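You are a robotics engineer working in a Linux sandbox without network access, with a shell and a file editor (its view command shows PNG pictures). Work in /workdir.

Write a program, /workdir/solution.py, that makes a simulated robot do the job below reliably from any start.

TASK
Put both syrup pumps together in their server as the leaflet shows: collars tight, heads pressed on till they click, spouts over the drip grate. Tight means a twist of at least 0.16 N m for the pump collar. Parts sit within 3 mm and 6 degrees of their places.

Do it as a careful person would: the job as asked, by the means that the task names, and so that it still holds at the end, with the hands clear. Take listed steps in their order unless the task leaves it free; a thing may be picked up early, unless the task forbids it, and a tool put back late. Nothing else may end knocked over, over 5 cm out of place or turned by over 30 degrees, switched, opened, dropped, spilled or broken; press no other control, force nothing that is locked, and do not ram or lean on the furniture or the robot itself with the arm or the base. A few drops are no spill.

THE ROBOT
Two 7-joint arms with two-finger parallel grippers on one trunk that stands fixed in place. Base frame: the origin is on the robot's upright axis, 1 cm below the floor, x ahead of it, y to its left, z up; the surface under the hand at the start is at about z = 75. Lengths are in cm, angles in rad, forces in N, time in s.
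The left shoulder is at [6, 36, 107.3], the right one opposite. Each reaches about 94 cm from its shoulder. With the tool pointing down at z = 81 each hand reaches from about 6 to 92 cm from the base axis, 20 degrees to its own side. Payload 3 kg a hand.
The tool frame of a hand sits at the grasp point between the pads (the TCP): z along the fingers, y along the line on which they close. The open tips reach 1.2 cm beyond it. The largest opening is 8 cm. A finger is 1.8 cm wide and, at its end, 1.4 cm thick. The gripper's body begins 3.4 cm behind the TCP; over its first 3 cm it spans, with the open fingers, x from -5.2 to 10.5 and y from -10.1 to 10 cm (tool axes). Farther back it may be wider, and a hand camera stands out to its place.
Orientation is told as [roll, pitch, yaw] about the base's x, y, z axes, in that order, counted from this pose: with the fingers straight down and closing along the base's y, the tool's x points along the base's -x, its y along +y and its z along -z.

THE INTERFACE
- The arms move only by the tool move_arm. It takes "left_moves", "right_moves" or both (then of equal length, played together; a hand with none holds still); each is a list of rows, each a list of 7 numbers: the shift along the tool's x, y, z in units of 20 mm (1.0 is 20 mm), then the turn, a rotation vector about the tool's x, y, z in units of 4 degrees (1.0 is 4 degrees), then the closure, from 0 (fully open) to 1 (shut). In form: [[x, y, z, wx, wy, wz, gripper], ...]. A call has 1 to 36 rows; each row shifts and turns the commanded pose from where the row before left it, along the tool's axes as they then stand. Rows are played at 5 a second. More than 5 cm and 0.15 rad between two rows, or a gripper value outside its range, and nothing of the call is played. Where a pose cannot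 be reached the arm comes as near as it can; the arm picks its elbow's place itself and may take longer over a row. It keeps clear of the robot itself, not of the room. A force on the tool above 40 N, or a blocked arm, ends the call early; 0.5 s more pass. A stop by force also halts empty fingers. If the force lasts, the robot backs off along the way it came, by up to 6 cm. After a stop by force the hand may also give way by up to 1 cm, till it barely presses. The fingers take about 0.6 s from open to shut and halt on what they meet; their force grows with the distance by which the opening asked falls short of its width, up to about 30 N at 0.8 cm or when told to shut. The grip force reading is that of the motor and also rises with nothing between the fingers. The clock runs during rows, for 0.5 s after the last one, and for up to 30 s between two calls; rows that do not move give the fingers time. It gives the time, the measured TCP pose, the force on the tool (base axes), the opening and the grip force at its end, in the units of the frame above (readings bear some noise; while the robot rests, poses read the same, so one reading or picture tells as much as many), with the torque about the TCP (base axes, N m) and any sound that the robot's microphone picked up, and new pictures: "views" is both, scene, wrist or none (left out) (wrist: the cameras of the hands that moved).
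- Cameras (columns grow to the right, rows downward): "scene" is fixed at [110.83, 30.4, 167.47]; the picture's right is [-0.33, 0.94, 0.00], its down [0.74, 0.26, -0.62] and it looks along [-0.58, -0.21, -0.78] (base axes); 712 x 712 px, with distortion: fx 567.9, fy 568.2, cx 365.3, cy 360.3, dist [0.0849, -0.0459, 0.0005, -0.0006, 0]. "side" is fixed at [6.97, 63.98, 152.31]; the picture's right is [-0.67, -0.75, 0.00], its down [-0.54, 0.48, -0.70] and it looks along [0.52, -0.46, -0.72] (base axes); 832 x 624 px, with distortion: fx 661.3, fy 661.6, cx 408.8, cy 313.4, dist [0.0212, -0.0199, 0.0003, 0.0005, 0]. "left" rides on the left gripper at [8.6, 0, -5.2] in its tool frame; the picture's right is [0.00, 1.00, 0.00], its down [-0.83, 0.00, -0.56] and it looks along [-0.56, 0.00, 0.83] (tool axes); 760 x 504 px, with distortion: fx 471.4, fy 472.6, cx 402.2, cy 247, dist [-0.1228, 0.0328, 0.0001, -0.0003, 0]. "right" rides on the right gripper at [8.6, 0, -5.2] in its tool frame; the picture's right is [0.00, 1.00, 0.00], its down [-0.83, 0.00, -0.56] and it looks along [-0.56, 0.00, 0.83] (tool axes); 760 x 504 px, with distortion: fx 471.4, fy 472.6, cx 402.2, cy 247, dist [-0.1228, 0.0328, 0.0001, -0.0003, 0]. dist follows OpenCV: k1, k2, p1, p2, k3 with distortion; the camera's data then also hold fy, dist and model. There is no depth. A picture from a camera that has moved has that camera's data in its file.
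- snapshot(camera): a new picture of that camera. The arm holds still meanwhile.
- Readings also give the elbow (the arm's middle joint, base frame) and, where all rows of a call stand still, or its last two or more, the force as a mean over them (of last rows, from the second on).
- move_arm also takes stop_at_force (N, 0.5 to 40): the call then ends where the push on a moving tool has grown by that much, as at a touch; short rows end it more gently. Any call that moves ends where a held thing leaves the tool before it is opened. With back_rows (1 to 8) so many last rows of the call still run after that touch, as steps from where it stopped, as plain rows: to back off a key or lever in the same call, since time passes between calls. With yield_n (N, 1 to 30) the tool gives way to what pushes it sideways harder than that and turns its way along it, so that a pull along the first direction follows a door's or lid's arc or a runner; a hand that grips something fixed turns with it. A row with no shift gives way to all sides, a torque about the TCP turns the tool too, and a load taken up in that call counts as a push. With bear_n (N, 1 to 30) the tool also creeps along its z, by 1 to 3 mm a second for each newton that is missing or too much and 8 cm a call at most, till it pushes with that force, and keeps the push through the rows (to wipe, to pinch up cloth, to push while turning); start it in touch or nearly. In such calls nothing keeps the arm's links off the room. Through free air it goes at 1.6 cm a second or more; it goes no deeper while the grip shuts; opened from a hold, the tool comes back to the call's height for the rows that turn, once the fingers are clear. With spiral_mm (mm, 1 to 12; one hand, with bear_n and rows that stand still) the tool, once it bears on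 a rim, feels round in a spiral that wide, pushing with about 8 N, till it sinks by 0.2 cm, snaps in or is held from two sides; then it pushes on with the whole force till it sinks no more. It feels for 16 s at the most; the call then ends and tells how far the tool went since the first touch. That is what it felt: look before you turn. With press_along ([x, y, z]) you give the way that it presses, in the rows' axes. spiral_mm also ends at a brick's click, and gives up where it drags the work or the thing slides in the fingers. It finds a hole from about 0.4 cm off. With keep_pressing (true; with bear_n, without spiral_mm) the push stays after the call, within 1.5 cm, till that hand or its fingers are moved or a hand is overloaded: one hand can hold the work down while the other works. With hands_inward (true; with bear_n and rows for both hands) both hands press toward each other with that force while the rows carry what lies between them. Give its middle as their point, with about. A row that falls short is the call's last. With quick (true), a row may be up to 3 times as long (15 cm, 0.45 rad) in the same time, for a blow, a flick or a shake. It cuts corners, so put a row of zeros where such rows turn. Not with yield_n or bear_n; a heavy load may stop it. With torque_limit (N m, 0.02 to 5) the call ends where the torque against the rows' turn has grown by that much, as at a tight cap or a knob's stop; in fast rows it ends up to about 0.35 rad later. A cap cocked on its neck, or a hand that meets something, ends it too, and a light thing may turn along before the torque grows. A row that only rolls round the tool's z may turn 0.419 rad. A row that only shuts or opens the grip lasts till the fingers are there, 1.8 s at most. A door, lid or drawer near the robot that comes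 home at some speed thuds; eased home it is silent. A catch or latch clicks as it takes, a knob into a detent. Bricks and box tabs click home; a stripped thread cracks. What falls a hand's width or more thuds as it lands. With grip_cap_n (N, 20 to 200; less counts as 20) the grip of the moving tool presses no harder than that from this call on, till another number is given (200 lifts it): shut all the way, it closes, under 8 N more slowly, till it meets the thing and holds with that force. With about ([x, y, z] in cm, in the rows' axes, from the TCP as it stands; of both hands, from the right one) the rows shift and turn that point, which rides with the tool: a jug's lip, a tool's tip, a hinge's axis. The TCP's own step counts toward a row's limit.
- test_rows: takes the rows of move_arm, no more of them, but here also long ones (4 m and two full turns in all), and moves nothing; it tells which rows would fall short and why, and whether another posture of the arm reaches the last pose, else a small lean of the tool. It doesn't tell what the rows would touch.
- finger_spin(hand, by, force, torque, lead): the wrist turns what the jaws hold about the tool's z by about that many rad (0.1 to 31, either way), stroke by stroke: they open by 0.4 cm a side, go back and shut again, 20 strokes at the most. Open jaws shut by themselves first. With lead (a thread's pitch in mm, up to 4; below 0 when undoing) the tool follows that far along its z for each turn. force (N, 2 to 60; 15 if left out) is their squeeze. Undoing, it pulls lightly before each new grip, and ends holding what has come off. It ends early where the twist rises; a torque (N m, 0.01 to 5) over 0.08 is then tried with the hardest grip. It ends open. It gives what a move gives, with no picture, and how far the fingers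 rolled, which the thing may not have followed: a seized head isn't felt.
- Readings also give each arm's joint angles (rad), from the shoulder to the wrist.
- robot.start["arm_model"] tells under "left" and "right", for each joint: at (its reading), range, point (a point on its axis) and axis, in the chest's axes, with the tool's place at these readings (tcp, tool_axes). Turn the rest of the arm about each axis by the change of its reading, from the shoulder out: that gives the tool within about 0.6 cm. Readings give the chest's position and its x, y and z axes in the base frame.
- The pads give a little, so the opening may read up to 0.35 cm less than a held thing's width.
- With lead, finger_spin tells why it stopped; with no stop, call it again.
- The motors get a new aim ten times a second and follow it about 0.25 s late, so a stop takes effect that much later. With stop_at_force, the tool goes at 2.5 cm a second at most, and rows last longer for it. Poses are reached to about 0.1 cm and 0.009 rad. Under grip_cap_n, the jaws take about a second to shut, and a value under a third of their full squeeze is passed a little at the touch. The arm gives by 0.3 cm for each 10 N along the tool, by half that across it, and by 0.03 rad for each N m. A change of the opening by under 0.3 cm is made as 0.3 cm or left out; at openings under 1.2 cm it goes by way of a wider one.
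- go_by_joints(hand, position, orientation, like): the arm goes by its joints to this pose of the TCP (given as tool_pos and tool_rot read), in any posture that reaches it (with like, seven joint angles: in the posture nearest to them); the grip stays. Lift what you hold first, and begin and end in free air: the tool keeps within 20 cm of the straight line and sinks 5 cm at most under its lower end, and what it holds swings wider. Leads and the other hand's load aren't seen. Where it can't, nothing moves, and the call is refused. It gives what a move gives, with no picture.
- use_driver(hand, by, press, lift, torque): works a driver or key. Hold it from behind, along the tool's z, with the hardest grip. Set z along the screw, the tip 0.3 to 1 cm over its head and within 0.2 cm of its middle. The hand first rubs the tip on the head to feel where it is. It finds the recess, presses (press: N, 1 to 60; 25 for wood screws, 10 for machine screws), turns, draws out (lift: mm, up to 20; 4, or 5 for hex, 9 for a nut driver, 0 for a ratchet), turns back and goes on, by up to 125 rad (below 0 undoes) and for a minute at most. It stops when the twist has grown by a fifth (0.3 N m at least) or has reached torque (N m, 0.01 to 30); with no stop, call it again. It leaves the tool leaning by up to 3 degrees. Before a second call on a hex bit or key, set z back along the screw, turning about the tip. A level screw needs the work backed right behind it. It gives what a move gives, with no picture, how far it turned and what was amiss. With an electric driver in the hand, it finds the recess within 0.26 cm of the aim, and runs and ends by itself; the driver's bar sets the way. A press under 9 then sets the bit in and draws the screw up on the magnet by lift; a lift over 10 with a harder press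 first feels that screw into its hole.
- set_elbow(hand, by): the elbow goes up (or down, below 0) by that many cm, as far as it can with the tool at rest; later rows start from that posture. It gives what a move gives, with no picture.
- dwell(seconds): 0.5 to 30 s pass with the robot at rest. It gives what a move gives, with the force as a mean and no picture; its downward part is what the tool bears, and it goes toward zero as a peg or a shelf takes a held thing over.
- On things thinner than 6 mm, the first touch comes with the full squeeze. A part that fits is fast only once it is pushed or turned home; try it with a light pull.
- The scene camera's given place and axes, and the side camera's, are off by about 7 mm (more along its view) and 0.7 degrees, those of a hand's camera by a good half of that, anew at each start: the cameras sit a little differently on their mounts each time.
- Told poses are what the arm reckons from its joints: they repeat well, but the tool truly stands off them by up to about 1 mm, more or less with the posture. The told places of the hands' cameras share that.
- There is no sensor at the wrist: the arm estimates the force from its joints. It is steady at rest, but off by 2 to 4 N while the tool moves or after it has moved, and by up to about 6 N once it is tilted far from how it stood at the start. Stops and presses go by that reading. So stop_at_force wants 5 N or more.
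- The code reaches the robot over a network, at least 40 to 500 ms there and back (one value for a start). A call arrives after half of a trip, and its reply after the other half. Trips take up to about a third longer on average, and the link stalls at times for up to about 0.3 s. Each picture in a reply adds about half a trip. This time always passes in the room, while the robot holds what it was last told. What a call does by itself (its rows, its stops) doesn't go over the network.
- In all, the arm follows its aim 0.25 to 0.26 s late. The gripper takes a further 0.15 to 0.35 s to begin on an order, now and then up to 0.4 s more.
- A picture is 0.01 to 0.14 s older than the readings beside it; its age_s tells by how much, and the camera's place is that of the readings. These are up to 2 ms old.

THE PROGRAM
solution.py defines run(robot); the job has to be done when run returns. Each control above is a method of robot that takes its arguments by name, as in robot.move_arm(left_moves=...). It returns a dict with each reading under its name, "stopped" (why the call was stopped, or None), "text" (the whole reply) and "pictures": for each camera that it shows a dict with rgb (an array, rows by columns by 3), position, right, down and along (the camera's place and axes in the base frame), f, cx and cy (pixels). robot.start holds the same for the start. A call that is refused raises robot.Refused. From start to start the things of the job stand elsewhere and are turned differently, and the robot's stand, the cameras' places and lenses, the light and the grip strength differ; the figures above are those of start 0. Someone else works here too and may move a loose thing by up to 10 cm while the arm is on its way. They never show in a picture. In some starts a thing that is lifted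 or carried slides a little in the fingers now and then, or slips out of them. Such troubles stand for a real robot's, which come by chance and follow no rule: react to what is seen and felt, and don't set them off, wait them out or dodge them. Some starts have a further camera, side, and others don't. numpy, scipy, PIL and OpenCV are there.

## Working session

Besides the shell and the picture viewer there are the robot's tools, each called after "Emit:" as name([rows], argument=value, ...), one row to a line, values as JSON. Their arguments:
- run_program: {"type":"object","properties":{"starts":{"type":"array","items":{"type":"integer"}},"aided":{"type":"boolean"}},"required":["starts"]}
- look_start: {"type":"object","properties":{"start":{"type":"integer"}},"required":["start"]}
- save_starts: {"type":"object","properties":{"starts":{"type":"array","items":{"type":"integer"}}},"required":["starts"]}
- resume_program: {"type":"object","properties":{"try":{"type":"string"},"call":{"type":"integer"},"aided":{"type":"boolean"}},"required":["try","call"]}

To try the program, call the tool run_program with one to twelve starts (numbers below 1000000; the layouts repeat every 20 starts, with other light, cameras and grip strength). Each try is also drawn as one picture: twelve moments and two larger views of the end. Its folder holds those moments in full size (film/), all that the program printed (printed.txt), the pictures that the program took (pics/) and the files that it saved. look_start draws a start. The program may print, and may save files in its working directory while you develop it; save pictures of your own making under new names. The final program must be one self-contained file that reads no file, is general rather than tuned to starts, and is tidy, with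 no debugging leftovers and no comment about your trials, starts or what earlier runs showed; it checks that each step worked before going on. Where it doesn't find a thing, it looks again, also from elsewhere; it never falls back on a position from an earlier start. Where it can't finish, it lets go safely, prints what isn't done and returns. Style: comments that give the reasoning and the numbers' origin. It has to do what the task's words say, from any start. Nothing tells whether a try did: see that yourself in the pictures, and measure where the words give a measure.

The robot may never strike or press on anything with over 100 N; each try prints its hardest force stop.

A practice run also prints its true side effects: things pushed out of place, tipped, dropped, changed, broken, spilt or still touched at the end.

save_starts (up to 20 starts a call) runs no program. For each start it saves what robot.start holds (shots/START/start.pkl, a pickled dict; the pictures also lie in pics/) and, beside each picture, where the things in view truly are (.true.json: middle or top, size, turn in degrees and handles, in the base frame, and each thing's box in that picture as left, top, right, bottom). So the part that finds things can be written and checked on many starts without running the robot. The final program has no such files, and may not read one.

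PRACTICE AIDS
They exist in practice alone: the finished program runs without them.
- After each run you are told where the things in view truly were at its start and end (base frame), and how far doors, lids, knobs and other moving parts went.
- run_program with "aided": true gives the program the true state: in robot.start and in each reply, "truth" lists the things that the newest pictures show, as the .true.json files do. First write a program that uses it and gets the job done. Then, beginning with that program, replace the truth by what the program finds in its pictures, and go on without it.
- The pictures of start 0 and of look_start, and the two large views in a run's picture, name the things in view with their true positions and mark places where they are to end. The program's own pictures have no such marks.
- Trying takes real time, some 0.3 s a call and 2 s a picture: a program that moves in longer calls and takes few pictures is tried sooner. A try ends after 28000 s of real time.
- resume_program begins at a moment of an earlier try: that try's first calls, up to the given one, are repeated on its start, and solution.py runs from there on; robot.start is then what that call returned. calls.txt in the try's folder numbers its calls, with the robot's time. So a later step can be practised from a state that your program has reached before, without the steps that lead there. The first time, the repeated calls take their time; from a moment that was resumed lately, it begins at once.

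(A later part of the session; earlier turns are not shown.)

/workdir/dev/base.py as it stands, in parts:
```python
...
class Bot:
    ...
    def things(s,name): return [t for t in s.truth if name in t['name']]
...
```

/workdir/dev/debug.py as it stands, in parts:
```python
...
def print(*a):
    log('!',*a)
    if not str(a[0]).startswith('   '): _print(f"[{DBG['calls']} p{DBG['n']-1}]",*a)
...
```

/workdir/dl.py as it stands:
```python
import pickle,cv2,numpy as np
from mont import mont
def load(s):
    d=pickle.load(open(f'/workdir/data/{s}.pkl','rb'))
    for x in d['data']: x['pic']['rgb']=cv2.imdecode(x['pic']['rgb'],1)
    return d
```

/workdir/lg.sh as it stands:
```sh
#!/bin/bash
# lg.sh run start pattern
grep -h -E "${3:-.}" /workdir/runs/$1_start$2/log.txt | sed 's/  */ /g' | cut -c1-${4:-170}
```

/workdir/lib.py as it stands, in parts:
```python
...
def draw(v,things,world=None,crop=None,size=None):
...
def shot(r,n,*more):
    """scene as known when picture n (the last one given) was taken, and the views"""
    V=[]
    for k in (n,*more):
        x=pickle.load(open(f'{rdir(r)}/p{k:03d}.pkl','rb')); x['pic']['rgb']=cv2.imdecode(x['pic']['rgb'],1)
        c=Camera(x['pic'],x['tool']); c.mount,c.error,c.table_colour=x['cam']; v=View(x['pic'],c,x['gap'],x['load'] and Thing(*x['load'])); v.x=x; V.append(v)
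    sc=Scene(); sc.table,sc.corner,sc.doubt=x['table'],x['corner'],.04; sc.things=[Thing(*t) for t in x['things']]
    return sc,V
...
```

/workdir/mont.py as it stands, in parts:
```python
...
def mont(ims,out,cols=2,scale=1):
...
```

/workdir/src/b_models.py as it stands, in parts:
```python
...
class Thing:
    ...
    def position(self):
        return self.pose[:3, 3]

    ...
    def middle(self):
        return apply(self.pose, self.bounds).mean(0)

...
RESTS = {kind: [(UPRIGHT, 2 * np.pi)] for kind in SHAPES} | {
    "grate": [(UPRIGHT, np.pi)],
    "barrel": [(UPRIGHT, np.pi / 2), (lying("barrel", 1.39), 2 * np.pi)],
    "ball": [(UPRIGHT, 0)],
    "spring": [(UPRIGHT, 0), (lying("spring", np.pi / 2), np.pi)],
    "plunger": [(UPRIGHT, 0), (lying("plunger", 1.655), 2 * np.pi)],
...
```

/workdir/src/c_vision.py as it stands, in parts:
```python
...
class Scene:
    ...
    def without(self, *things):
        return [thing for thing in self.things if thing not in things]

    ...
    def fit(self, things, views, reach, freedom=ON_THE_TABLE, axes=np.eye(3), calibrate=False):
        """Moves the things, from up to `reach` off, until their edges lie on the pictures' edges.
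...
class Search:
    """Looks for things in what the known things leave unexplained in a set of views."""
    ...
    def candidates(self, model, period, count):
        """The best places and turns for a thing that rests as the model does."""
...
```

Emit:
run_program(starts=[120,121,122,123,124,125,126,127,128,129], aided=true)

```text
start 120: the program ran to its end; ended at 1482 s after 719 calls; force stops 0; side effects: none; picture: runs/049_start120/film.png
truly, at the start (base frame, cm): syrup server middle [59.7, 4.2, 79.2], turned -168.0 degrees; drip grate middle [38.3, -0.5, 74.5], turned -94.0 degrees; pump barrel middle [67.2, 29.0, 79.4], turned -98.0 degrees; valve ball middle [63.7, -37.5, 74.4], turned 148.0 degrees; pump spring middle [41.0, -31.5, 75.9], turned 114.0 degrees; pump plunger middle [70.0, -10.6, 78.0], turned -154.0 degrees; pump barrel middle [60.8, 44.0, 79.4], turned -14.0 degrees; valve ball middle [74.6, -33.8, 74.4], turned -138.0 degrees; pump spring middle [37.5, -22.0, 75.9], turned 60.0 degrees; pump plunger middle [60.5, -24.9, 78.8], turned -174.0 degrees; pump collar middle [51.9, 22.7, 74.7], turned -71.0 degrees; pump head middle [41.2, 24.0, 75.0], turned 32.0 degrees; pump collar middle [48.9, 36.5, 74.7], turned -90.0 degrees; pump head middle [45.4, 44.4, 75.0], turned -105.0 degrees; drying board middle [55.2, -18.5, 74.6], turned -84.0 degrees
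truly, at the end (base frame, cm): syrup server middle [59.7, 4.2, 79.2], turned -168.0 degrees; drip grate middle [58.4, 10.0, 75.4], turned 12.0 degrees; pump barrel middle [65.9, 1.7, 81.2], turned -79.0 degrees; valve ball middle [54.9, -0.6, 77.4], turned 153.0 degrees; pump spring middle [65.9, 1.8, 81.1], turned 108.0 degrees; pump plunger middle [54.9, -0.5, 87.7], turned -157.0 degrees; pump barrel middle [54.9, -0.5, 81.2], turned 11.0 degrees; valve ball middle [65.9, 1.7, 77.4], turned -127.0 degrees; pump spring middle [54.9, -0.6, 81.1], turned 55.0 degrees; pump plunger middle [65.9, 1.7, 87.7], turned -156.0 degrees; pump collar middle [65.9, 1.7, 86.4], turned -75.0 degrees; pump head middle [65.0, 5.8, 92.2], turned -168.0 degrees; pump collar middle [54.9, -0.5, 86.4], turned -95.0 degrees; pump head middle [54.1, 3.6, 92.2], turned -168.0 degrees; breakfast box right front ear middle [43.4, -71.7, 73.8], turned to -0.0 degrees (shut 90.0, open 0.0)
truly, parts that move: breakfast box right front ear turns from 90 (shut) to 0 (open) degrees: -0 at the start, -0 to -0 on the way, -0 at the end; breakfast box wall top turns from 90 (shut) to 0 (open) degrees: -0 at the start, -0 to -0 on the way, -0 at the end; breakfast box inner wall turns from 90 (shut) to 0 (open) degrees: 0 at the start, 0 to 0 on the way, 0 at the end
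[288 p57] plunger: the plunger is no longer between the fingers
[715 p102] Both pumps are put together.

start 121: the program ran to its end; ended at 462 s after 257 calls; force stops 0; side effects: none; picture: runs/049_start121/film.png
truly, at the start (base frame, cm): syrup server middle [53.6, 6.7, 79.8], turned 93.0 degrees; drip grate middle [35.1, 8.1, 75.1], turned 70.0 degrees; pump barrel middle [34.1, 46.3, 80.0], turned 24.0 degrees; valve ball middle [31.4, -5.4, 75.0], turned 52.0 degrees; pump spring middle [62.4, -17.8, 76.4], turned -129.0 degrees; pump plunger middle [53.1, -33.5, 78.6], turned 148.0 degrees; pump barrel middle [48.2, 49.2, 80.0], turned -179.0 degrees; valve ball middle [35.2, -11.2, 75.0], turned 72.0 degrees; pump spring middle [61.7, -13.0, 76.4], turned -155.0 degrees; pump plunger middle [55.8, -27.7, 78.6], turned -22.0 degrees; pump collar middle [50.8, 28.1, 75.3], turned -139.0 degrees; pump head middle [28.2, 28.1, 75.5], turned 3.0 degrees; pump collar middle [38.9, 34.1, 75.3], turned -116.0 degrees; pump head middle [67.7, 47.5, 75.5], turned -26.0 degrees; syrup pump leaflet middle [79.2, -14.6, 87.4], turned -84.0 degrees; drying board middle [48.2, -15.9, 75.2], turned -91.0 degrees
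truly, at the end (base frame, cm): syrup server middle [53.6, 6.7, 79.8], turned 93.0 degrees; drip grate middle [59.9, 0.0, 76.5], turned 94.0 degrees; pump barrel middle [34.1, 46.3, 80.0], turned 24.0 degrees; valve ball middle [31.4, -5.4, 75.0], turned 52.0 degrees; pump spring middle [62.4, -17.8, 76.4], turned -129.0 degrees; pump plunger middle [53.1, -33.5, 78.6], turned 148.0 degrees; pump barrel middle [48.2, 49.2, 80.0], turned -179.0 degrees; valve ball middle [35.2, -11.2, 75.0], turned 72.0 degrees; pump spring middle [43.3, -35.2, 75.3], turned 94.0 degrees; pump plunger middle [55.8, -27.7, 78.6], turned -22.0 degrees; pump collar middle [50.8, 28.1, 75.3], turned -139.0 degrees; pump head middle [28.2, 28.1, 75.5], turned 3.0 degrees; pump collar middle [38.9, 34.1, 75.3], turned -116.0 degrees; pump head middle [67.7, 47.5, 75.5], turned -26.0 degrees; breakfast box right side middle [33.2, -76.0, 74.3], turned to 0.0 degrees (shut 90.0, open 0.0); breakfast box right front ear middle [33.3, -64.2, 74.3], turned to -0.0 degrees (shut 90.0, open 0.0)
truly, parts that move: breakfast box inner wall turns from 90 (shut) to 0 (open) degrees: 0 at the start, 0 to 0 on the way, 0 at the end; breakfast box right front ear turns from 90 (shut) to 0 (open) degrees: -0 at the start, -0 to -0 on the way, -0 at the end; breakfast box left front ear turns from 90 (shut) to 0 (open) degrees: -0 at the start, -0 to -0 on the way, -0 at the end; breakfast box right side turns from 90 (shut) to 0 (open) degrees: 0 at the start, 0 to 0 on the way, 0 at the end
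[92 p21] grate: the spring is no longer between the fingers
[253 p70] Stopped: the spring is nowhere to be seen. Not done: grate, barrel, barrel, ball, ball, spring, spring, plunger, plunger, collar, collar, head, head.

start 122: the program ran to its end; ended at 1224 s after 680 calls; force stops 0; side effects: none; picture: runs/049_start122/film.png
truly, at the start (base frame, cm): syrup server middle [49.6, 10.2, 79.6], turned 94.0 degrees; drip grate middle [28.2, 21.3, 74.9], turned -72.0 degrees; pump barrel middle [57.4, 31.2, 79.8], turned 84.0 degrees; valve ball middle [25.4, 5.7, 74.8], turned -14.0 degrees; pump spring middle [34.6, -10.1, 76.2], turned 36.0 degrees; pump plunger middle [30.7, -0.5, 78.4], turned -21.0 degrees; pump barrel middle [42.0, 48.4, 79.8], turned 134.0 degrees; valve ball middle [29.6, -21.1, 74.8], turned 7.0 degrees; pump spring middle [37.3, -15.6, 75.1], turned -74.0 degrees; pump plunger middle [33.1, 7.2, 78.4], turned -106.0 degrees; pump collar middle [43.6, 29.7, 75.1], turned 152.0 degrees; pump head middle [29.1, 35.8, 75.3], turned 89.0 degrees; pump collar middle [72.1, 45.7, 75.1], turned -28.0 degrees; pump head middle [26.1, 55.9, 75.3], turned 167.0 degrees; syrup pump leaflet middle [75.5, -15.9, 87.3], turned -88.0 degrees; drying board middle [51.1, -17.1, 75.0], turned -75.0 degrees
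truly, at the end (base frame, cm): syrup server middle [49.6, 10.2, 79.6], turned 94.0 degrees; drip grate middle [55.5, 10.7, 75.8], turned 94.0 degrees; pump barrel middle [46.3, 4.4, 81.6], turned 93.0 degrees; valve ball middle [45.5, 15.6, 77.8], turned -86.0 degrees; pump spring middle [46.3, 4.3, 81.4], turned 38.0 degrees; pump plunger middle [45.6, 15.5, 88.1], turned -16.0 degrees; pump barrel middle [45.6, 15.6, 81.6], turned 93.0 degrees; valve ball middle [46.2, 4.4, 77.8], turned 16.0 degrees; pump spring middle [45.6, 15.6, 81.4], turned -73.0 degrees; pump plunger middle [46.3, 4.4, 88.1], turned -105.0 degrees; pump collar middle [45.6, 15.6, 86.7], turned 124.0 degrees; pump head middle [49.7, 15.9, 92.6], turned 95.0 degrees; pump collar middle [46.3, 4.4, 86.7], turned -27.0 degrees; pump head middle [50.4, 4.7, 92.6], turned 94.0 degrees; breakfast box right side middle [30.9, -75.3, 74.1], turned to 0.0 degrees (shut 90.0, open 0.0); breakfast box right front ear middle [30.9, -63.6, 74.1], turned to -0.0 degrees (shut 90.0, open 0.0)
truly, parts that move: breakfast box left front ear turns from 90 (shut) to 0 (open) degrees: -0 at the start, -0 to -0 on the way, -0 at the end; breakfast box right side turns from 90 (shut) to 0 (open) degrees: 0 at the start, 0 to 0 on the way, 0 at the end; breakfast box right front ear turns from 90 (shut) to 0 (open) degrees: -0 at the start, -0 to -0 on the way, -0 at the end; breakfast box inner wall turns from 90 (shut) to 0 (open) degrees: 0 at the start, 0 to 0 on the way, 0 at the end; breakfast box wall top turns from 90 (shut) to 0 (open) degrees: -0 at the start, -0 to -0 on the way, -0 at the end
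[72 p18] grate: the grate was put down to be taken anew
[291 p57] spring: the plunger is not seen where it was
[676 p103] Both pumps are put together.

start 123: the program ran to its end; ended at 1241 s after 719 calls; force stops 0; side effects: none; picture: runs/049_start123/film.png
truly, at the start (base frame, cm): syrup server middle [65.1, -4.4, 79.3], turned -99.0 degrees; drip grate middle [45.2, -11.0, 74.6], turned -73.0 degrees; pump barrel middle [73.5, 18.0, 79.5], turned -141.0 degrees; valve ball middle [63.7, -50.3, 74.5], turned -4.0 degrees; pump spring middle [75.2, -41.2, 75.9], turned 130.0 degrees; pump plunger middle [47.0, -25.4, 78.1], turned -152.0 degrees; pump barrel middle [85.5, 32.9, 79.5], turned 165.0 degrees; valve ball middle [53.6, -47.9, 74.5], turned -160.0 degrees; pump spring middle [70.4, -34.7, 76.7], turned -107.0 degrees; pump plunger middle [58.5, -38.4, 78.9], turned -110.0 degrees; pump collar middle [58.4, 31.5, 74.8], turned -157.0 degrees; pump head middle [56.6, 16.3, 75.0], turned 139.0 degrees; pump collar middle [46.4, 10.7, 74.8], turned -38.0 degrees; pump head middle [45.8, 37.7, 75.0], turned 113.0 degrees; drying board middle [61.2, -33.3, 74.7], turned -100.0 degrees; syrup pump leaflet middle [89.3, -39.4, 86.9], turned -91.0 degrees
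truly, at the end (base frame, cm): syrup server middle [65.1, -4.4, 79.3], turned -99.0 degrees; drip grate middle [59.3, -3.4, 75.5], turned 82.0 degrees; pump barrel middle [69.7, 0.6, 81.3], turned -100.0 degrees; valve ball middle [69.6, 0.6, 77.5], turned 9.0 degrees; pump spring middle [68.0, -10.5, 81.1], turned 135.0 degrees; pump plunger middle [67.9, -10.5, 87.7], turned -146.0 degrees; pump barrel middle [68.0, -10.5, 81.3], turned 170.0 degrees; valve ball middle [67.9, -10.4, 77.5], turned -147.0 degrees; pump spring middle [69.6, 0.5, 81.1], turned -103.0 degrees; pump plunger middle [69.7, 0.6, 87.8], turned -105.0 degrees; pump collar middle [68.0, -10.5, 86.4], turned -152.0 degrees; pump head middle [65.6, 1.2, 92.3], turned -99.0 degrees; pump collar middle [69.7, 0.6, 86.4], turned -34.0 degrees; pump head middle [63.8, -9.8, 92.3], turned -99.0 degrees
[160 p35] ball: the plunger is not seen where it was
[359 p70] collar: the collar is not seen where it was
[715 p105] Both pumps are put together.

start 124: the program ran to its end; ended at 1130 s after 646 calls; force stops 0; side effects: none; picture: runs/049_start124/film.png
truly, at the start (base frame, cm): syrup server middle [59.4, 17.3, 79.2], turned -89.0 degrees; drip grate middle [38.7, 14.4, 74.5], turned -88.0 degrees; pump barrel middle [77.1, 32.0, 79.4], turned 112.0 degrees; valve ball middle [49.9, -23.0, 74.4], turned -10.0 degrees; pump spring middle [40.5, -7.3, 75.8], turned 67.0 degrees; pump plunger middle [68.7, -10.2, 78.8], turned -34.0 degrees; pump barrel middle [74.5, 47.7, 79.4], turned 125.0 degrees; valve ball middle [38.3, -18.4, 74.4], turned -167.0 degrees; pump spring middle [61.3, 1.5, 75.8], turned -58.0 degrees; pump plunger middle [67.6, -15.0, 78.8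], turned 174.0 degrees; pump collar middle [49.2, 34.4, 74.7], turned 53.0 degrees; pump head middle [39.5, 38.2, 74.9], turned -13.0 degrees; pump collar middle [64.1, 42.2, 74.7], turned 1.0 degrees; pump head middle [49.3, 51.9, 74.9], turned 76.0 degrees; drying board middle [65.9, -12.3, 74.6], turned -99.0 degrees; syrup pump leaflet middle [91.1, -0.5, 86.8], turned -90.0 degrees
truly, at the end (base frame, cm): syrup server middle [59.4, 17.3, 79.2], turned -89.0 degrees; drip grate middle [53.6, 17.2, 75.4], turned -89.0 degrees; pump barrel middle [63.0, 23.0, 81.2], turned 91.0 degrees; valve ball middle [63.0, 23.0, 77.4], turned 1.0 degrees; pump spring middle [62.9, 23.0, 81.0], turned 69.0 degrees; pump plunger middle [62.9, 23.0, 87.7], turned -33.0 degrees; pump barrel middle [63.3, 11.8, 81.2], turned 90.0 degrees; valve ball middle [63.3, 11.8, 77.4], turned -163.0 degrees; pump spring middle [63.3, 11.8, 81.0], turned -56.0 degrees; pump plunger middle [63.2, 11.8, 87.7], turned -155.0 degrees; pump collar middle [63.3, 11.8, 86.3], turned 53.0 degrees; pump head middle [59.0, 11.7, 92.2], turned -88.0 degrees; pump collar middle [63.0, 23.0, 86.3], turned -14.0 degrees; pump head middle [58.8, 22.9, 92.2], turned -89.0 degrees; breakfast box right side middle [42.8, -72.7, 73.7], turned to 0.0 degrees (shut 90.0, open 0.0); breakfast box right front ear middle [42.9, -60.9, 73.7], turned to -0.0 degrees (shut 90.0, open 0.0)
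truly, parts that move: breakfast box inner wall turns from 90 (shut) to 0 (open) degrees: 0 at the start, 0 to 0 on the way, 0 at the end; breakfast box right side turns from 90 (shut) to 0 (open) degrees: 0 at the start, 0 to 0 on the way, 0 at the end; breakfast box right front ear turns from 90 (shut) to 0 (open) degrees: -0 at the start, -0 to -0 on the way, -0 at the end; breakfast box front wall turns from 90 (shut) to 0 (open) degrees: -0 at the start, -0 to -0 on the way, -0 at the end; breakfast box wall top turns from 90 (shut) to 0 (open) degrees: -0 at the start, -0 to -0 on the way, -0 at the end
[642 p96] Both pumps are put together.

start 125: the program ran to its end; ended at 1289 s after 647 calls; force stops 0; side effects: none; picture: runs/049_start125/film.png
truly, at the start (base frame, cm): syrup server middle [61.3, -1.3, 78.6], turned 101.0 degrees; drip grate middle [41.3, 1.0, 73.9], turned -101.0 degrees; pump barrel middle [60.2, 24.7, 78.8], turned 124.0 degrees; valve ball middle [44.3, -22.4, 73.8], turned 102.0 degrees; pump spring middle [72.9, -42.4, 75.3], turned 176.0 degrees; pump plunger middle [49.7, -43.5, 74.1], turned -172.0 degrees; pump barrel middle [61.8, 38.6, 78.8], turned -40.0 degrees; valve ball middle [43.8, -27.3, 73.8], turned -14.0 degrees; pump spring middle [77.3, -12.4, 75.3], turned 61.0 degrees; pump plunger middle [78.7, -5.3, 77.4], turned -179.0 degrees; pump collar middle [73.7, 39.7, 74.1], turned -9.0 degrees; pump head middle [42.9, 22.3, 74.4], turned 115.0 degrees; pump collar middle [49.8, 39.8, 74.1], turned 71.0 degrees; pump head middle [40.6, 40.2, 74.4], turned 151.0 degrees; drying board middle [62.8, -27.1, 74.0], turned -89.0 degrees
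truly, at the end (base frame, cm): syrup server middle [61.3, -1.3, 78.6], turned 101.0 degrees; drip grate middle [67.0, -0.1, 74.8], turned -79.0 degrees; pump barrel middle [56.6, 3.4, 80.6], turned 100.0 degrees; pump spring middle [58.8, -7.6, 80.5], turned -173.0 degrees; pump plunger middle [56.6, 3.5, 87.1], turned -96.0 degrees; pump barrel middle [58.8, -7.5, 80.6], turned -80.0 degrees; pump spring middle [56.5, 3.5, 80.5], turned 57.0 degrees; pump plunger middle [58.8, -7.5, 87.2], turned 176.0 degrees; pump collar middle [58.8, -7.5, 85.8], turned -13.0 degrees; pump head middle [62.9, -6.7, 91.6], turned 101.0 degrees; pump collar middle [56.6, 3.4, 85.8], turned 79.0 degrees; pump head middle [60.7, 4.3, 91.6], turned 102.0 degrees
[104 p24] barrel: the barrel is not seen where it was
[643 p101] Both pumps are put together.

start 126: the program ran to its end; ended at 1229 s after 658 calls; force stops 0; side effects: none; picture: runs/049_start126/film.png
truly, at the start (base frame, cm): syrup server middle [49.1, 16.6, 79.4], turned -91.0 degrees; drip grate middle [29.7, 7.6, 74.7], turned -66.0 degrees; pump barrel middle [46.4, 37.3, 79.6], turned 70.0 degrees; valve ball middle [52.7, -0.6, 74.6], turned 15.0 degrees; pump spring middle [65.5, -8.6, 76.0], turned 30.0 degrees; pump plunger middle [63.4, 12.3, 78.2], turned -21.0 degrees; pump barrel middle [61.3, 51.4, 79.6], turned -137.0 degrees; valve ball middle [28.0, -12.3, 74.6], turned 16.0 degrees; pump spring middle [50.4, -13.6, 76.8], turned 129.0 degrees; pump plunger middle [44.3, -2.7, 78.2], turned 90.0 degrees; pump collar middle [30.1, 47.7, 74.9], turned -135.0 degrees; pump head middle [31.7, 28.5, 75.1], turned -146.0 degrees; pump collar middle [71.5, 36.6, 74.9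], turned 29.0 degrees; pump head middle [45.4, 51.8, 75.1], turned -35.0 degrees; drying board middle [46.9, -17.8, 74.8], turned -97.0 degrees; syrup pump leaflet middle [80.0, -0.3, 87.0], turned -94.0 degrees
truly, at the end (base frame, cm): syrup server middle [49.1, 16.6, 79.4], turned -91.0 degrees; drip grate middle [43.1, 16.8, 75.6], turned -91.0 degrees; pump barrel middle [52.7, 10.9, 81.4], turned -2.0 degrees; valve ball middle [52.7, 10.9, 77.6], turned 20.0 degrees; pump spring middle [52.6, 10.9, 81.2], turned 30.0 degrees; pump plunger middle [52.7, 10.9, 87.9], turned -24.0 degrees; pump barrel middle [52.9, 22.1, 81.4], turned 178.0 degrees; valve ball middle [52.9, 22.1, 77.6], turned -6.0 degrees; pump spring middle [52.9, 22.2, 81.2], turned 127.0 degrees; pump plunger middle [52.9, 22.1, 87.9], turned 45.0 degrees; pump collar middle [52.7, 10.9, 86.5], turned -122.0 degrees; pump head middle [48.5, 11.0, 92.4], turned -91.0 degrees; pump collar middle [52.9, 22.1, 86.5], turned 27.0 degrees; pump head middle [48.7, 22.2, 92.4], turned -91.0 degrees; breakfast box right side middle [32.5, -74.1, 73.9], turned to 0.0 degrees (shut 90.0, open 0.0); breakfast box right front ear middle [32.6, -62.3, 73.9], turned to -0.0 degrees (shut 90.0, open 0.0)
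truly, parts that move: breakfast box right side turns from 90 (shut) to 0 (open) degrees: 0 at the start, 0 to 0 on the way, 0 at the end; breakfast box right front ear turns from 90 (shut) to 0 (open) degrees: -0 at the start, -0 to -0 on the way, -0 at the end; breakfast box inner wall turns from 90 (shut) to 0 (open) degrees: 0 at the start, 0 to 0 on the way, 0 at the end; breakfast box wall top turns from 90 (shut) to 0 (open) degrees: -0 at the start, -0 to -0 on the way, -0 at the end; breakfast box front wall turns from 90 (shut) to 0 (open) degrees: -0 at the start, -0 to -0 on the way, -0 at the end; breakfast box left front ear turns from 90 (shut) to 0 (open) degrees: -0 at the start, -0 to -0 on the way, -0 at the end
[653 p99] Both pumps are put together.

start 127: the program ran to its end; ended at 1476 s after 660 calls; force stops 0; side effects: none; picture: runs/049_start127/film.png
truly, at the start (base frame, cm): syrup server middle [54.1, 4.2, 78.6], turned -92.0 degrees; drip grate middle [35.4, 0.0, 73.9], turned -96.0 degrees; pump barrel middle [69.9, 23.5, 78.8], turned 108.0 degrees; valve ball middle [50.7, -35.2, 73.8], turned 172.0 degrees; pump spring middle [44.2, -11.5, 75.3], turned -167.0 degrees; pump plunger middle [58.4, -24.7, 78.2], turned 88.0 degrees; pump barrel middle [72.8, 38.2, 78.8], turned 152.0 degrees; valve ball middle [52.3, -39.1, 73.8], turned -140.0 degrees; pump spring middle [63.6, -36.2, 74.1], turned -158.0 degrees; pump plunger middle [35.1, -30.9, 77.4], turned -130.0 degrees; pump collar middle [72.1, -0.9, 74.1], turned -170.0 degrees; pump head middle [46.5, 32.3, 74.4], turned 157.0 degrees; pump collar middle [56.8, 23.9, 74.1], turned -17.0 degrees; pump head middle [36.4, 33.6, 74.4], turned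 14.0 degrees; drying board middle [54.3, -24.3, 74.0], turned -97.0 degrees; syrup pump leaflet middle [85.7, -25.5, 86.3], turned -93.0 degrees
truly, at the end (base frame, cm): syrup server middle [54.1, 4.2, 78.6], turned -92.0 degrees; drip grate middle [48.2, 4.3, 74.8], turned -92.0 degrees; pump barrel middle [58.0, 9.7, 80.6], turned 87.0 degrees; valve ball middle [57.6, -1.5, 76.8], turned 175.0 degrees; pump spring middle [57.9, 9.7, 80.5], turned -170.0 degrees; pump plunger middle [57.9, 9.7, 87.1], turned 84.0 degrees; pump barrel middle [57.6, -1.5, 80.6], turned 177.0 degrees; valve ball middle [58.1, 9.7, 76.8], turned -132.0 degrees; pump spring middle [57.5, -1.5, 80.5], turned -72.0 degrees; pump plunger middle [57.6, -1.5, 87.1], turned -134.0 degrees; pump collar middle [57.6, -1.5, 85.8], turned -172.0 degrees; pump head middle [53.8, 9.8, 91.6], turned -92.0 degrees; pump collar middle [58.0, 9.7, 85.8], turned -19.0 degrees; pump head middle [53.4, -1.4, 91.6], turned -93.0 degrees; breakfast box right front ear middle [37.2, -72.4, 73.2], turned to -0.0 degrees (shut 90.0, open 0.0); breakfast box right side middle [36.8, -84.1, 73.2], turned to 0.0 degrees (shut 90.0, open 0.0)
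truly, parts that move: breakfast box right front ear turns from 90 (shut) to 0 (open) degrees: -0 at the start, -0 to -0 on the way, -0 at the end; breakfast box right side turns from 90 (shut) to 0 (open) degrees: 0 at the start, 0 to 0 on the way, 0 at the end; breakfast box inner wall turns from 90 (shut) to 0 (open) degrees: 0 at the start, 0 to 0 on the way, 0 at the end
[463 p75] collar: the collar is not seen where it was
[656 p101] Both pumps are put together.

start 128: the program ran to its end; ended at 1241 s after 687 calls; force stops 0; side effects: none; picture: runs/049_start128/film.png
truly, at the start (base frame, cm): syrup server middle [57.0, -6.7, 79.8], turned -83.0 degrees; drip grate middle [38.3, -4.9, 75.1], turned -98.0 degrees; pump barrel middle [71.7, 14.2, 80.0], turned 175.0 degrees; valve ball middle [66.3, -26.0, 75.8], turned -103.0 degrees; pump spring middle [75.8, -35.1, 76.5], turned 175.0 degrees; pump plunger middle [44.2, -18.3, 78.6], turned 104.0 degrees; pump barrel middle [69.0, 28.1, 80.0], turned -89.0 degrees; valve ball middle [45.7, -43.0, 75.0], turned 112.0 degrees; pump spring middle [75.9, -4.4, 76.5], turned 38.0 degrees; pump plunger middle [73.1, -10.0, 78.6], turned -160.0 degrees; pump collar middle [48.3, 17.3, 75.3], turned -175.0 degrees; pump head middle [38.4, 13.0, 75.6], turned -100.0 degrees; pump collar middle [30.5, 27.0, 75.3], turned 69.0 degrees; pump head middle [51.1, 32.5, 75.6], turned -147.0 degrees; drying board middle [59.2, -33.5, 75.2], turned -78.0 degrees
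truly, at the end (base frame, cm): syrup server middle [57.0, -6.7, 79.8], turned -84.0 degrees; drip grate middle [51.2, -7.4, 76.0], turned -84.0 degrees; pump barrel middle [60.1, -0.7, 81.8], turned -175.0 degrees; valve ball middle [61.3, -11.9, 78.0], turned -88.0 degrees; pump spring middle [60.0, -0.8, 81.7], turned -179.0 degrees; pump plunger middle [60.1, -0.7, 88.3], turned 107.0 degrees; pump barrel middle [61.3, -11.8, 81.8], turned -84.0 degrees; valve ball middle [60.1, -0.7, 78.0], turned 126.0 degrees; pump spring middle [61.2, -11.9, 81.7], turned 45.0 degrees; pump plunger middle [61.3, -11.9, 88.3], turned -155.0 degrees; pump collar middle [60.1, -0.7, 87.0], turned -169.0 degrees; pump head middle [55.9, -1.2, 92.8], turned -84.0 degrees; pump collar middle [61.3, -11.8, 87.0], turned 74.0 degrees; pump head middle [57.1, -12.3, 92.9], turned -83.0 degrees
[180 p40] ball: the plunger is not seen where it was
[220 p49] spring: the plunger is not seen where it was
[600 p92] head: the head is not seen where it was
[683 p109] Both pumps are put together.

start 129: the program ran to its end; ended at 1496 s after 679 calls; force stops 0; side effects: none; picture: runs/049_start129/film.png
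truly, at the start (base frame, cm): syrup server middle [61.4, 14.4, 79.4], turned -92.0 degrees; drip grate middle [43.8, 14.4, 74.7], turned -92.0 degrees; pump barrel middle [78.0, 41.2, 79.6], turned -87.0 degrees; valve ball middle [65.4, -20.9, 75.4], turned 35.0 degrees; pump spring middle [51.1, -11.0, 76.0], turned -34.0 degrees; pump plunger middle [65.9, -1.9, 78.2], turned -131.0 degrees; pump barrel middle [63.1, 54.0, 79.6], turned -89.0 degrees; valve ball middle [67.0, -9.9, 75.4], turned -90.0 degrees; pump spring middle [52.5, -2.4, 76.0], turned -88.0 degrees; pump plunger middle [46.1, -6.6, 78.2], turned 26.0 degrees; pump collar middle [68.8, 33.6, 74.9], turned 89.0 degrees; pump head middle [46.5, 35.5, 75.1], turned 122.0 degrees; pump collar middle [58.8, 36.9, 74.9], turned -81.0 degrees; pump head middle [51.2, 46.0, 75.1], turned 108.0 degrees; drying board middle [63.7, -14.3, 74.8], turned -87.0 degrees; applesauce cup middle [55.3, -45.8, 75.5], turned -87.0 degrees
truly, at the end (base frame, cm): syrup server middle [61.4, 14.4, 79.4], turned -92.0 degrees; drip grate middle [55.4, 14.5, 75.6], turned 88.0 degrees; pump barrel middle [64.9, 8.6, 81.4], turned -93.0 degrees; valve ball middle [64.8, 8.6, 77.6], turned 31.0 degrees; pump spring middle [65.2, 19.9, 81.2], turned -39.0 degrees; pump plunger middle [64.8, 8.7, 87.9], turned -133.0 degrees; pump barrel middle [65.3, 19.8, 81.4], turned -93.0 degrees; valve ball middle [65.3, 19.8, 77.6], turned -65.0 degrees; pump spring middle [64.9, 8.7, 81.2], turned -88.0 degrees; pump plunger middle [65.2, 19.9, 87.9], turned 24.0 degrees; pump collar middle [65.3, 19.8, 86.5], turned 86.0 degrees; pump head middle [60.7, 8.8, 92.4], turned -92.0 degrees; pump collar middle [64.9, 8.6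, 86.5], turned -100.0 degrees; pump head middle [61.1, 20.0, 92.4], turned -92.0 degrees
truly, parts that move: breakfast box inner wall turns from 90 (shut) to 0 (open) degrees: 0 at the start, 0 to 0 on the way, 0 at the end; breakfast box right front ear turns from 90 (shut) to 0 (open) degrees: -0 at the start, -0 to -0 on the way, -0 at the end; breakfast box wall top turns from 90 (shut) to 0 (open) degrees: -0 at the start, -0 to -0 on the way, -0 at the end; breakfast box front wall turns from 90 (shut) to 0 (open) degrees: -0 at the start, -0 to -0 on the way, -0 at the end
[125 p27] barrel: the barrel is not seen where it was
[675 p104] Both pumps are put together.
```

```bash
cd /workdir && ./lg.sh 049 121 '.' 200 | tail -14; sed -n '/^class Search/,/^class Scene/p' src/c_vision.py; sed -n '/def find_again/,$p' src/c_vision.py
```

```text
[72 p19] load grate None [0.13 0.11 0.16] a0.2 t3/3 -> [0.13 0.09 0.15] a0.4 t3/3
[74 p19] . l stop7 z 3.73 off [ 0.04 -0. 0.05] F [ 0.8 -1.3 -1.1] gap 5.58 
[75 p19] pick spring right [ 61.86 -12.78 74.07] lean 0.0 
[89 p21] . r stop7 z 3.91 off [-0.02 0.05 0.01] F [ 0.5 -2.1 0.5] gap 3.58 
[90 p21] . r grip200 z 3.86 off [-0.02 0.04 -0.04] F [ 0.3 -1.4 1.5] gap 2.29 
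[90 p21] picked spring [ 0.21 -0.25 0.08] a0.0 t0/0 22.9
[90 p21] put_down spring
[90 p21] way spring (69, [10, 10, 9, 8, 8, 8, 8, 3, 3, 6, 6, 6, 6, 6, 6, 8, 6, 5])
[91 p21] q3 0.019 -0.026 [ 0.02 -0.03 0.06]
[92 p21] . r z 7.4 off [ 7.37 -5.14 0.05] F [ 1.4 -1.9 1.1] gap 0.0 EXC 
[92 p21] grate [ 0.1 -0.12 -0. ] a-0.2 t3/3 [1.03 3.83]
[92 p21] ! grate: the spring is no longer between the fingers
[253 p70] LOST spring p22
[253 p70] ! Stopped: the spring is nowhere to be seen. Not done: grate, barrel, barrel, ball, ball, spring, spring, plunger, plunger, collar, collar, head, head.
class Search:
    """Looks for things in what the known things leave unexplained in a set of views."""

    STRIDE = 2

    def __init__(self, scene, views, centre=(64, -5), half=(46, 75), level=0):
        """With a level, the search is for things that rest that high up on something else."""
        self.scene, self.views = scene, views
        self.centre, self.half, self.level = centre, half, level
        self.colours, self.depth, self.material = {}, {}, {}
        for view in views:
            pixels = view.camera.grid[0]
            self.colours[view] = view.colours(pixels)
            self.depth[view] = np.full(pixels.shape[:2], 999, np.float32)
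            self.material[view] = np.full(pixels.shape[:2], TABLE, np.int8)
            self.explain([*scene.things, *view.in_hand], view)

    def explain(self, things, view):
        depth, material, _ = view.render([thing for thing in things if view.may_show(thing)])
        nearer = depth < self.depth[view]
        self.depth[view][nearer], self.material[view][nearer] = depth[nearer], material[nearer]

    def gain(self, view, material):
        """For each pixel: how much better the material fits than what is known there, how much
        that counts, and the known depth. Only the table and the board are plain enough to
        count in full."""
        colours, known = self.colours[view], self.material[view]
        if not self.level:
            plain = [known == TABLE, np.isin(known, (BLUE, PEG))]
            known = np.select(plain, [TABLE, BLUE], ANYTHING)
        weight = np.where(known == ANYTHING, 0.3, 1).astype(np.float32)
        return cv2.merge([(looks_like(colours, material) - looks_like(colours, known)) * weight,
                          weight, self.depth[view]])

    @staticmethod
    def template(thing):
        """Surface points, with their materials, as often as they show from above."""
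        random = np.random.default_rng(0)
        aims = apply(thing.pose, random.uniform(*thing.bounds, (1500, 3)))
        rays = unit(np.c_[random.uniform(-0.6, 0.6, (1500, 2)), -np.ones(1500)])
        depth, material, _ = cast([thing], aims - 60 * rays, rays)
        hits = np.flatnonzero(np.isfinite(depth))[:160]
        return aims[hits] + (depth[hits, None] - 60) * rays[hits], material[hits]

    def evidence(self, points, gains):
        """How much better a material, with these gains, explains the views at these points."""
        total, seen = 0.0, 0.7
        for view in self.views:
            pixels = view.pixels(points)
            gain, weight, depth = cv2.split(sample(gains[view], pixels / self.STRIDE))
            visible = view.shows(pixels) & (depth > norm(points - view.eye))
            total, seen = total + gain * visible, seen + weight * visible
        return total / seen

    def candidates(self, model, period, count):
        """The best places and turns for a thing that rests as the model does."""
        step = max(0.4, model.radius / 13)
        points, materials = self.template(model)
        margin = int(norm(points[:, :2]).max() / step) + 1
        counts = (np.array(self.half) / step).astype(int)
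        cells = self.centre + step * lattice(*[np.arange(-n, n + 1) for n in counts + margin])
        ground, layers = np.maximum(self.scene.ground(cells), self.scene.table + self.level), {}
        keys = list(zip(np.rint(points[:, 2] / (2.5 * step) - 0.01) * 2.5 * step, materials))
        for material in set(materials):
            gains = {view: self.gain(view, material) for view in self.views}
            layers |= {key: self.evidence(np.dstack([cells, ground + key[0]]), gains)
                       for key in set(keys) if key[1] == material}
        poses = [turn(Z * yaw) for yaw in np.arange(0, period + 1e-6, 1.5 / margin)]
        scores = np.zeros((len(poses), *2 * counts + 1), np.float32)
        for score, pose in zip(scores, poses):
            corners = np.rint(apply(pose, points)[:, :2] / step).astype(int) + margin
            for (i, j), key in zip(corners, keys):
                score += layers[key][i:i + score.shape[0], j:j + score.shape[1]] / len(keys)
        # A thing stands out from its surroundings; a spot on something larger does not.
        around = (1, 4 * margin + 1, 4 * margin + 1)
        scores -= 1.5 * ndimage.uniform_filter(scores.clip(0), around, mode="constant")
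        best_nearby = ndimage.maximum_filter(scores, 7, mode=("wrap", "nearest", "nearest"))
        peaks = np.argwhere((scores == best_nearby) & (scores > 0.03))
        for k, i, j in sorted(peaks, key=lambda peak: -scores[tuple(peak)])[:count]:
            cell = i + margin, j + margin
            pose = shift(*cells[cell], ground[cell]) @ poses[k] @ model.pose
            yield scores[k, i, j], Thing(model.kind, pose, model.solids)

    def find(self, kind, count=1, solids=None):
        """Adds up to `count` things of this kind to the scene, and returns them."""
        rated, found = [], []
        for rest, period in RESTS[kind]:
            for score, thing in self.candidates(Thing(kind, rest, solids), period, count + 4):
                reach = 0.5 + thing.radius / 12 + 2 * self.scene.doubt
                rated.append((score, self.scene.fit([thing], self.views, reach), thing))
        for score, support, thing in sorted(rated, key=lambda entry: -entry[0] * entry[1]):
            apart = all(norm(thing.middle - other.middle) > 1.5
                        and norm(thing.position - other.position) > 1.5 for other in found)
            if len(found) < count and apart and is_convincing(kind, score, support):
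                found.append(thing)
        self.scene.things += found
        for view in self.views:
            self.explain(found, view)
        return found


def is_convincing(kind, score, support):
    """True things score from 0.2 and show 0.3 to 0.8 of their edges; chance patterns reach either
    figure, but seldom both."""
    return score > 0.2 if kind in SOFT else support > 0.27 and score * support > 0.08


    def find_again(self, thing, views, *area):
        """Searches the views for a thing that has left its place; True if it is found."""
        group, back = self.with_contents(thing), inverse(thing.pose)
        solids = [solid.moved(back @ part.pose) for part in group for solid in part.solids]
        self.things = self.without(*group)
        found = Search(self, views, *area).find(thing.kind, 1, solids)
        self.things = self.without(*found) + group
        for whole, part in itertools.product(found, group):
            part.pose = whole.pose @ back @ part.pose
        return bool(found)

    def refine(self, thing, views, freedom=ON_THE_TABLE):
        """Fits a thing on the table, which takes its contents along; returns the support."""
        back = inverse(thing.pose)
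        support = self.fit([thing], views, 0.8, freedom)
        for part in self.with_contents(thing)[1:]:
            part.pose = thing.pose @ back @ part.pose
        return support

    def support(self, things, views):
        return self.fit(things, views, 0.3, np.zeros(6))

    def vanished(self, view):
        """The things in whose place the view shows the bare table or board."""
        things = [thing for thing in [*self.things, *view.in_hand] if view.may_show(thing)]
        depth, material, owner = view.render(things)
        colours = view.colours(view.camera.grid[0])
        bare = (np.maximum(looks_like(colours, TABLE), looks_like(colours, BLUE))
                > looks_like(colours, material) + 0.5)
        area = (Search.STRIDE * depth / view.camera.focal[0]) ** 2
        gone = []
        for index, thing in enumerate(things):
            own = (owner == index) & (material != MIRROR)
            # Most of a small thing; of a large one, a strip of 20 square cm.
            if (thing in self.things and not thing.fitted
                    and thing.kind not in ("leaflet", *SURROUNDINGS, *SOFT)
                    and area[own & bare].sum() > min(0.6 * area[own].sum() + 0.25, 20)):
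                gone.append(thing)
        return gone

    def fit(self, things, views, reach, freedom=ON_THE_TABLE, axes=np.eye(3), calibrate=False):
        """Moves the things, from up to `reach` off, until their edges lie on the pictures' edges.

        With calibrate, the cameras' mounts and the table's height are fitted along with them.
        Returns the share of the expected edges that the pictures bear out.
        """
        world = self.without(*things) + things
        cameras = list({view.camera: None for view in views}) if calibrate else []
        block = {owner: slice(6 * k, 6 * k + 6) for k, owner in enumerate(things + cameras)}
        count = 6 * len(block) + 1
        for span in (reach, reach / 3):
            outlines = [Outline(thing, view, world, span) for thing in things for view in views
                        if view.may_show(thing)]
            rates = {line: np.zeros((len(line.points), count))
                     for line in outlines if len(line.points)}
            if not rates:
                return 0.0
            for line, rate in rates.items():
                view = line.view
                rate[:, block[line.thing]] = line.rates_about(line.thing.middle, axes) * freedom
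                if calibrate:
                    rate[:, block[view.camera]] = (-line.rates_about(view.eye, view.pose[:3, :3])
                                                   * ON_THE_MOUNT)
                    rate[:, -1] = line.rates[:, 2]
            change = np.zeros(count)
            for window in np.geomspace(span * 0.7, max(span / 8, self.doubt), 7):
                normal, drive = np.eye(count), np.zeros(count)
                for line, rate in rates.items():
                    target, firmness, width = line.match(rate @ change, window)
                    weighted = rate.T * firmness / width ** 2
                    normal += weighted @ rate
                    drive += weighted @ target
                change = np.linalg.solve(normal, drive)
            for thing in things:
                move, spin = (change[block[thing]] * freedom).reshape(2, 3) @ axes.T
                about = shift(*thing.middle)
                thing.pose = shift(*move) @ about @ turn(spin) @ inverse(about) @ thing.pose
            for camera in cameras:
                move, spin = (change[block[camera]] * ON_THE_MOUNT).reshape(2, 3)
                camera.error = camera.error @ shift(*move) @ turn(spin)
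            self.table += change[-1]
            for thing in world:
                thing.pose = raised(thing.pose, change[-1])
        support = np.concatenate([line.match(rate @ change, self.doubt + 0.04)[1]
                                  for line, rate in rates.items()])
        return support.sum() / (len(support) + 3)


class Search:
    """Looks for things in what the known things leave unexplained in a set of views."""

    STRIDE = 2

    def __init__(self, scene, views, centre=(64, -5), half=(46, 75), level=0):
        """With a level, the search is for things that rest that high up on something else."""
        self.scene, self.views = scene, views
        self.centre, self.half, self.level = centre, half, level
        self.colours, self.depth, self.material = {}, {}, {}
        for view in views:
            pixels = view.camera.grid[0]
            self.colours[view] = view.colours(pixels)
            self.depth[view] = np.full(pixels.shape[:2], 999, np.float32)
            self.material[view] = np.full(pixels.shape[:2], TABLE, np.int8)
            self.explain([*scene.things, *view.in_hand], view)

    def explain(self, things, view):
        depth, material, _ = view.render([thing for thing in things if view.may_show(thing)])
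        nearer = depth < self.depth[view]
        self.depth[view][nearer], self.material[view][nearer] = depth[nearer], material[nearer]

    def gain(self, view, material):
        """For each pixel: how much better the material fits than what is known there, how much
        that counts, and the known depth. Only the table and the board are plain enough to
        count in full."""
        colours, known = self.colours[view], self.material[view]
        if not self.level:
            plain = [known == TABLE, np.isin(known, (BLUE, PEG))]
            known = np.select(plain, [TABLE, BLUE], ANYTHING)
        weight = np.where(known == ANYTHING, 0.3, 1).astype(np.float32)
        return cv2.merge([(looks_like(colours, material) - looks_like(colours, known)) * weight,
                          weight, self.depth[view]])

    @staticmethod
    def template(thing):
        """Surface points, with their materials, as often as they show from above."""
        random = np.random.default_rng(0)
        aims = apply(thing.pose, random.uniform(*thing.bounds, (1500, 3)))
        rays = unit(np.c_[random.uniform(-0.6, 0.6, (1500, 2)), -np.ones(1500)])
        depth, material, _ = cast([thing], aims - 60 * rays, rays)
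        hits = np.flatnonzero(np.isfinite(depth))[:160]
        return aims[hits] + (depth[hits, None] - 60) * rays[hits], material[hits]

    def evidence(self, points, gains):
        """How much better a material, with these gains, explains the views at these points."""
        total, seen = 0.0, 0.7
        for view in self.views:
            pixels = view.pixels(points)
            gain, weight, depth = cv2.split(sample(gains[view], pixels / self.STRIDE))
            visible = view.shows(pixels) & (depth > norm(points - view.eye))
            total, seen = total + gain * visible, seen + weight * visible
        return total / seen

    def candidates(self, model, period, count):
        """The best places and turns for a thing that rests as the model does."""
        step = max(0.4, model.radius / 13)
        points, materials = self.template(model)
        margin = int(norm(points[:, :2]).max() / step) + 1
        counts = (np.array(self.half) / step).astype(int)
        cells = self.centre + step * lattice(*[np.arange(-n, n + 1) for n in counts + margin])
        ground, layers = np.maximum(self.scene.ground(cells), self.scene.table + self.level), {}
        keys = list(zip(np.rint(points[:, 2] / (2.5 * step) - 0.01) * 2.5 * step, materials))
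        for material in set(materials):
            gains = {view: self.gain(view, material) for view in self.views}
            layers |= {key: self.evidence(np.dstack([cells, ground + key[0]]), gains)
                       for key in set(keys) if key[1] == material}
        poses = [turn(Z * yaw) for yaw in np.arange(0, period + 1e-6, 1.5 / margin)]
        scores = np.zeros((len(poses), *2 * counts + 1), np.float32)
        for score, pose in zip(scores, poses):
            corners = np.rint(apply(pose, points)[:, :2] / step).astype(int) + margin
            for (i, j), key in zip(corners, keys):
                score += layers[key][i:i + score.shape[0], j:j + score.shape[1]] / len(keys)
        # A thing stands out from its surroundings; a spot on something larger does not.
        around = (1, 4 * margin + 1, 4 * margin + 1)
        scores -= 1.5 * ndimage.uniform_filter(scores.clip(0), around, mode="constant")
        best_nearby = ndimage.maximum_filter(scores, 7, mode=("wrap", "nearest", "nearest"))
        peaks = np.argwhere((scores == best_nearby) & (scores > 0.03))
        for k, i, j in sorted(peaks, key=lambda peak: -scores[tuple(peak)])[:count]:
            cell = i + margin, j + margin
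            pose = shift(*cells[cell], ground[cell]) @ poses[k] @ model.pose
            yield scores[k, i, j], Thing(model.kind, pose, model.solids)

    def find(self, kind, count=1, solids=None):
        """Adds up to `count` things of this kind to the scene, and returns them."""
        rated, found = [], []
        for rest, period in RESTS[kind]:
            for score, thing in self.candidates(Thing(kind, rest, solids), period, count + 4):
                reach = 0.5 + thing.radius / 12 + 2 * self.scene.doubt
                rated.append((score, self.scene.fit([thing], self.views, reach), thing))
        for score, support, thing in sorted(rated, key=lambda entry: -entry[0] * entry[1]):
            apart = all(norm(thing.middle - other.middle) > 1.5
                        and norm(thing.position - other.position) > 1.5 for other in found)
            if len(found) < count and apart and is_convincing(kind, score, support):
                found.append(thing)
        self.scene.things += found
        for view in self.views:
            self.explain(found, view)
        return found


def is_convincing(kind, score, support):
    """True things score from 0.2 and show 0.3 to 0.8 of their edges; chance patterns reach either
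    figure, but seldom both."""
    return score > 0.2 if kind in SOFT else support > 0.27 and score * support > 0.08
```

```bash
cd /workdir && cat > t77.py <<'E'
from lib import *
sc,V=shot('049_121',22,23,24)
T=[t for v in V for t in v.x['truth'] if 'spring' in t['name'] and t['centre'][1]<-30][0]; print(T['centre'],T['tilt'],T['yaw'],T['foot_top_z'],sc.table)
print([(t.kind,t.middle.round(1)) for t in sc.things if t.kind in('spring','waffle','cup','board','plunger')])
s=sc.things[-1]; sc.things=sc.without(s); S=Search(sc,V,s.position[:2],(16,16))
for rest,per in RESTS['spring']:
    for score,th in S.candidates(Thing('spring',rest),per,5):
        su=sc.fit([th],V,.5+th.radius/12+.08); print(th.lies,th.core,round(score,2),round(su,2))
ims=[draw(v,[t for t in sc.things if t.kind not in('floor','leaflet')]) for v in V]
mont(ims,'v/a.png',3,.26)
E
python3 t77.py
```

```text
[43.3, -35.2, 75.3] 90 94.0 [73.7, 76.8] 74.0652634987663
[('board', array([ 48.4, -15.6,  75.1])), ('cup', array([ 37.8, -46.6,  75.8])), ('waffle', array([ 50.2, -45.7,  75.2])), ('plunger', array([ 56. , -27.5,  78.5])), ('plunger', array([ 53.4, -33.4,  78.5])), ('spring', array([ 62.6, -17.6,  76.3])), ('spring', array([ 43.6, -29.7,  76.3]))]
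True [ 43.23 -34.91  75.18] 0.23 0.17
```

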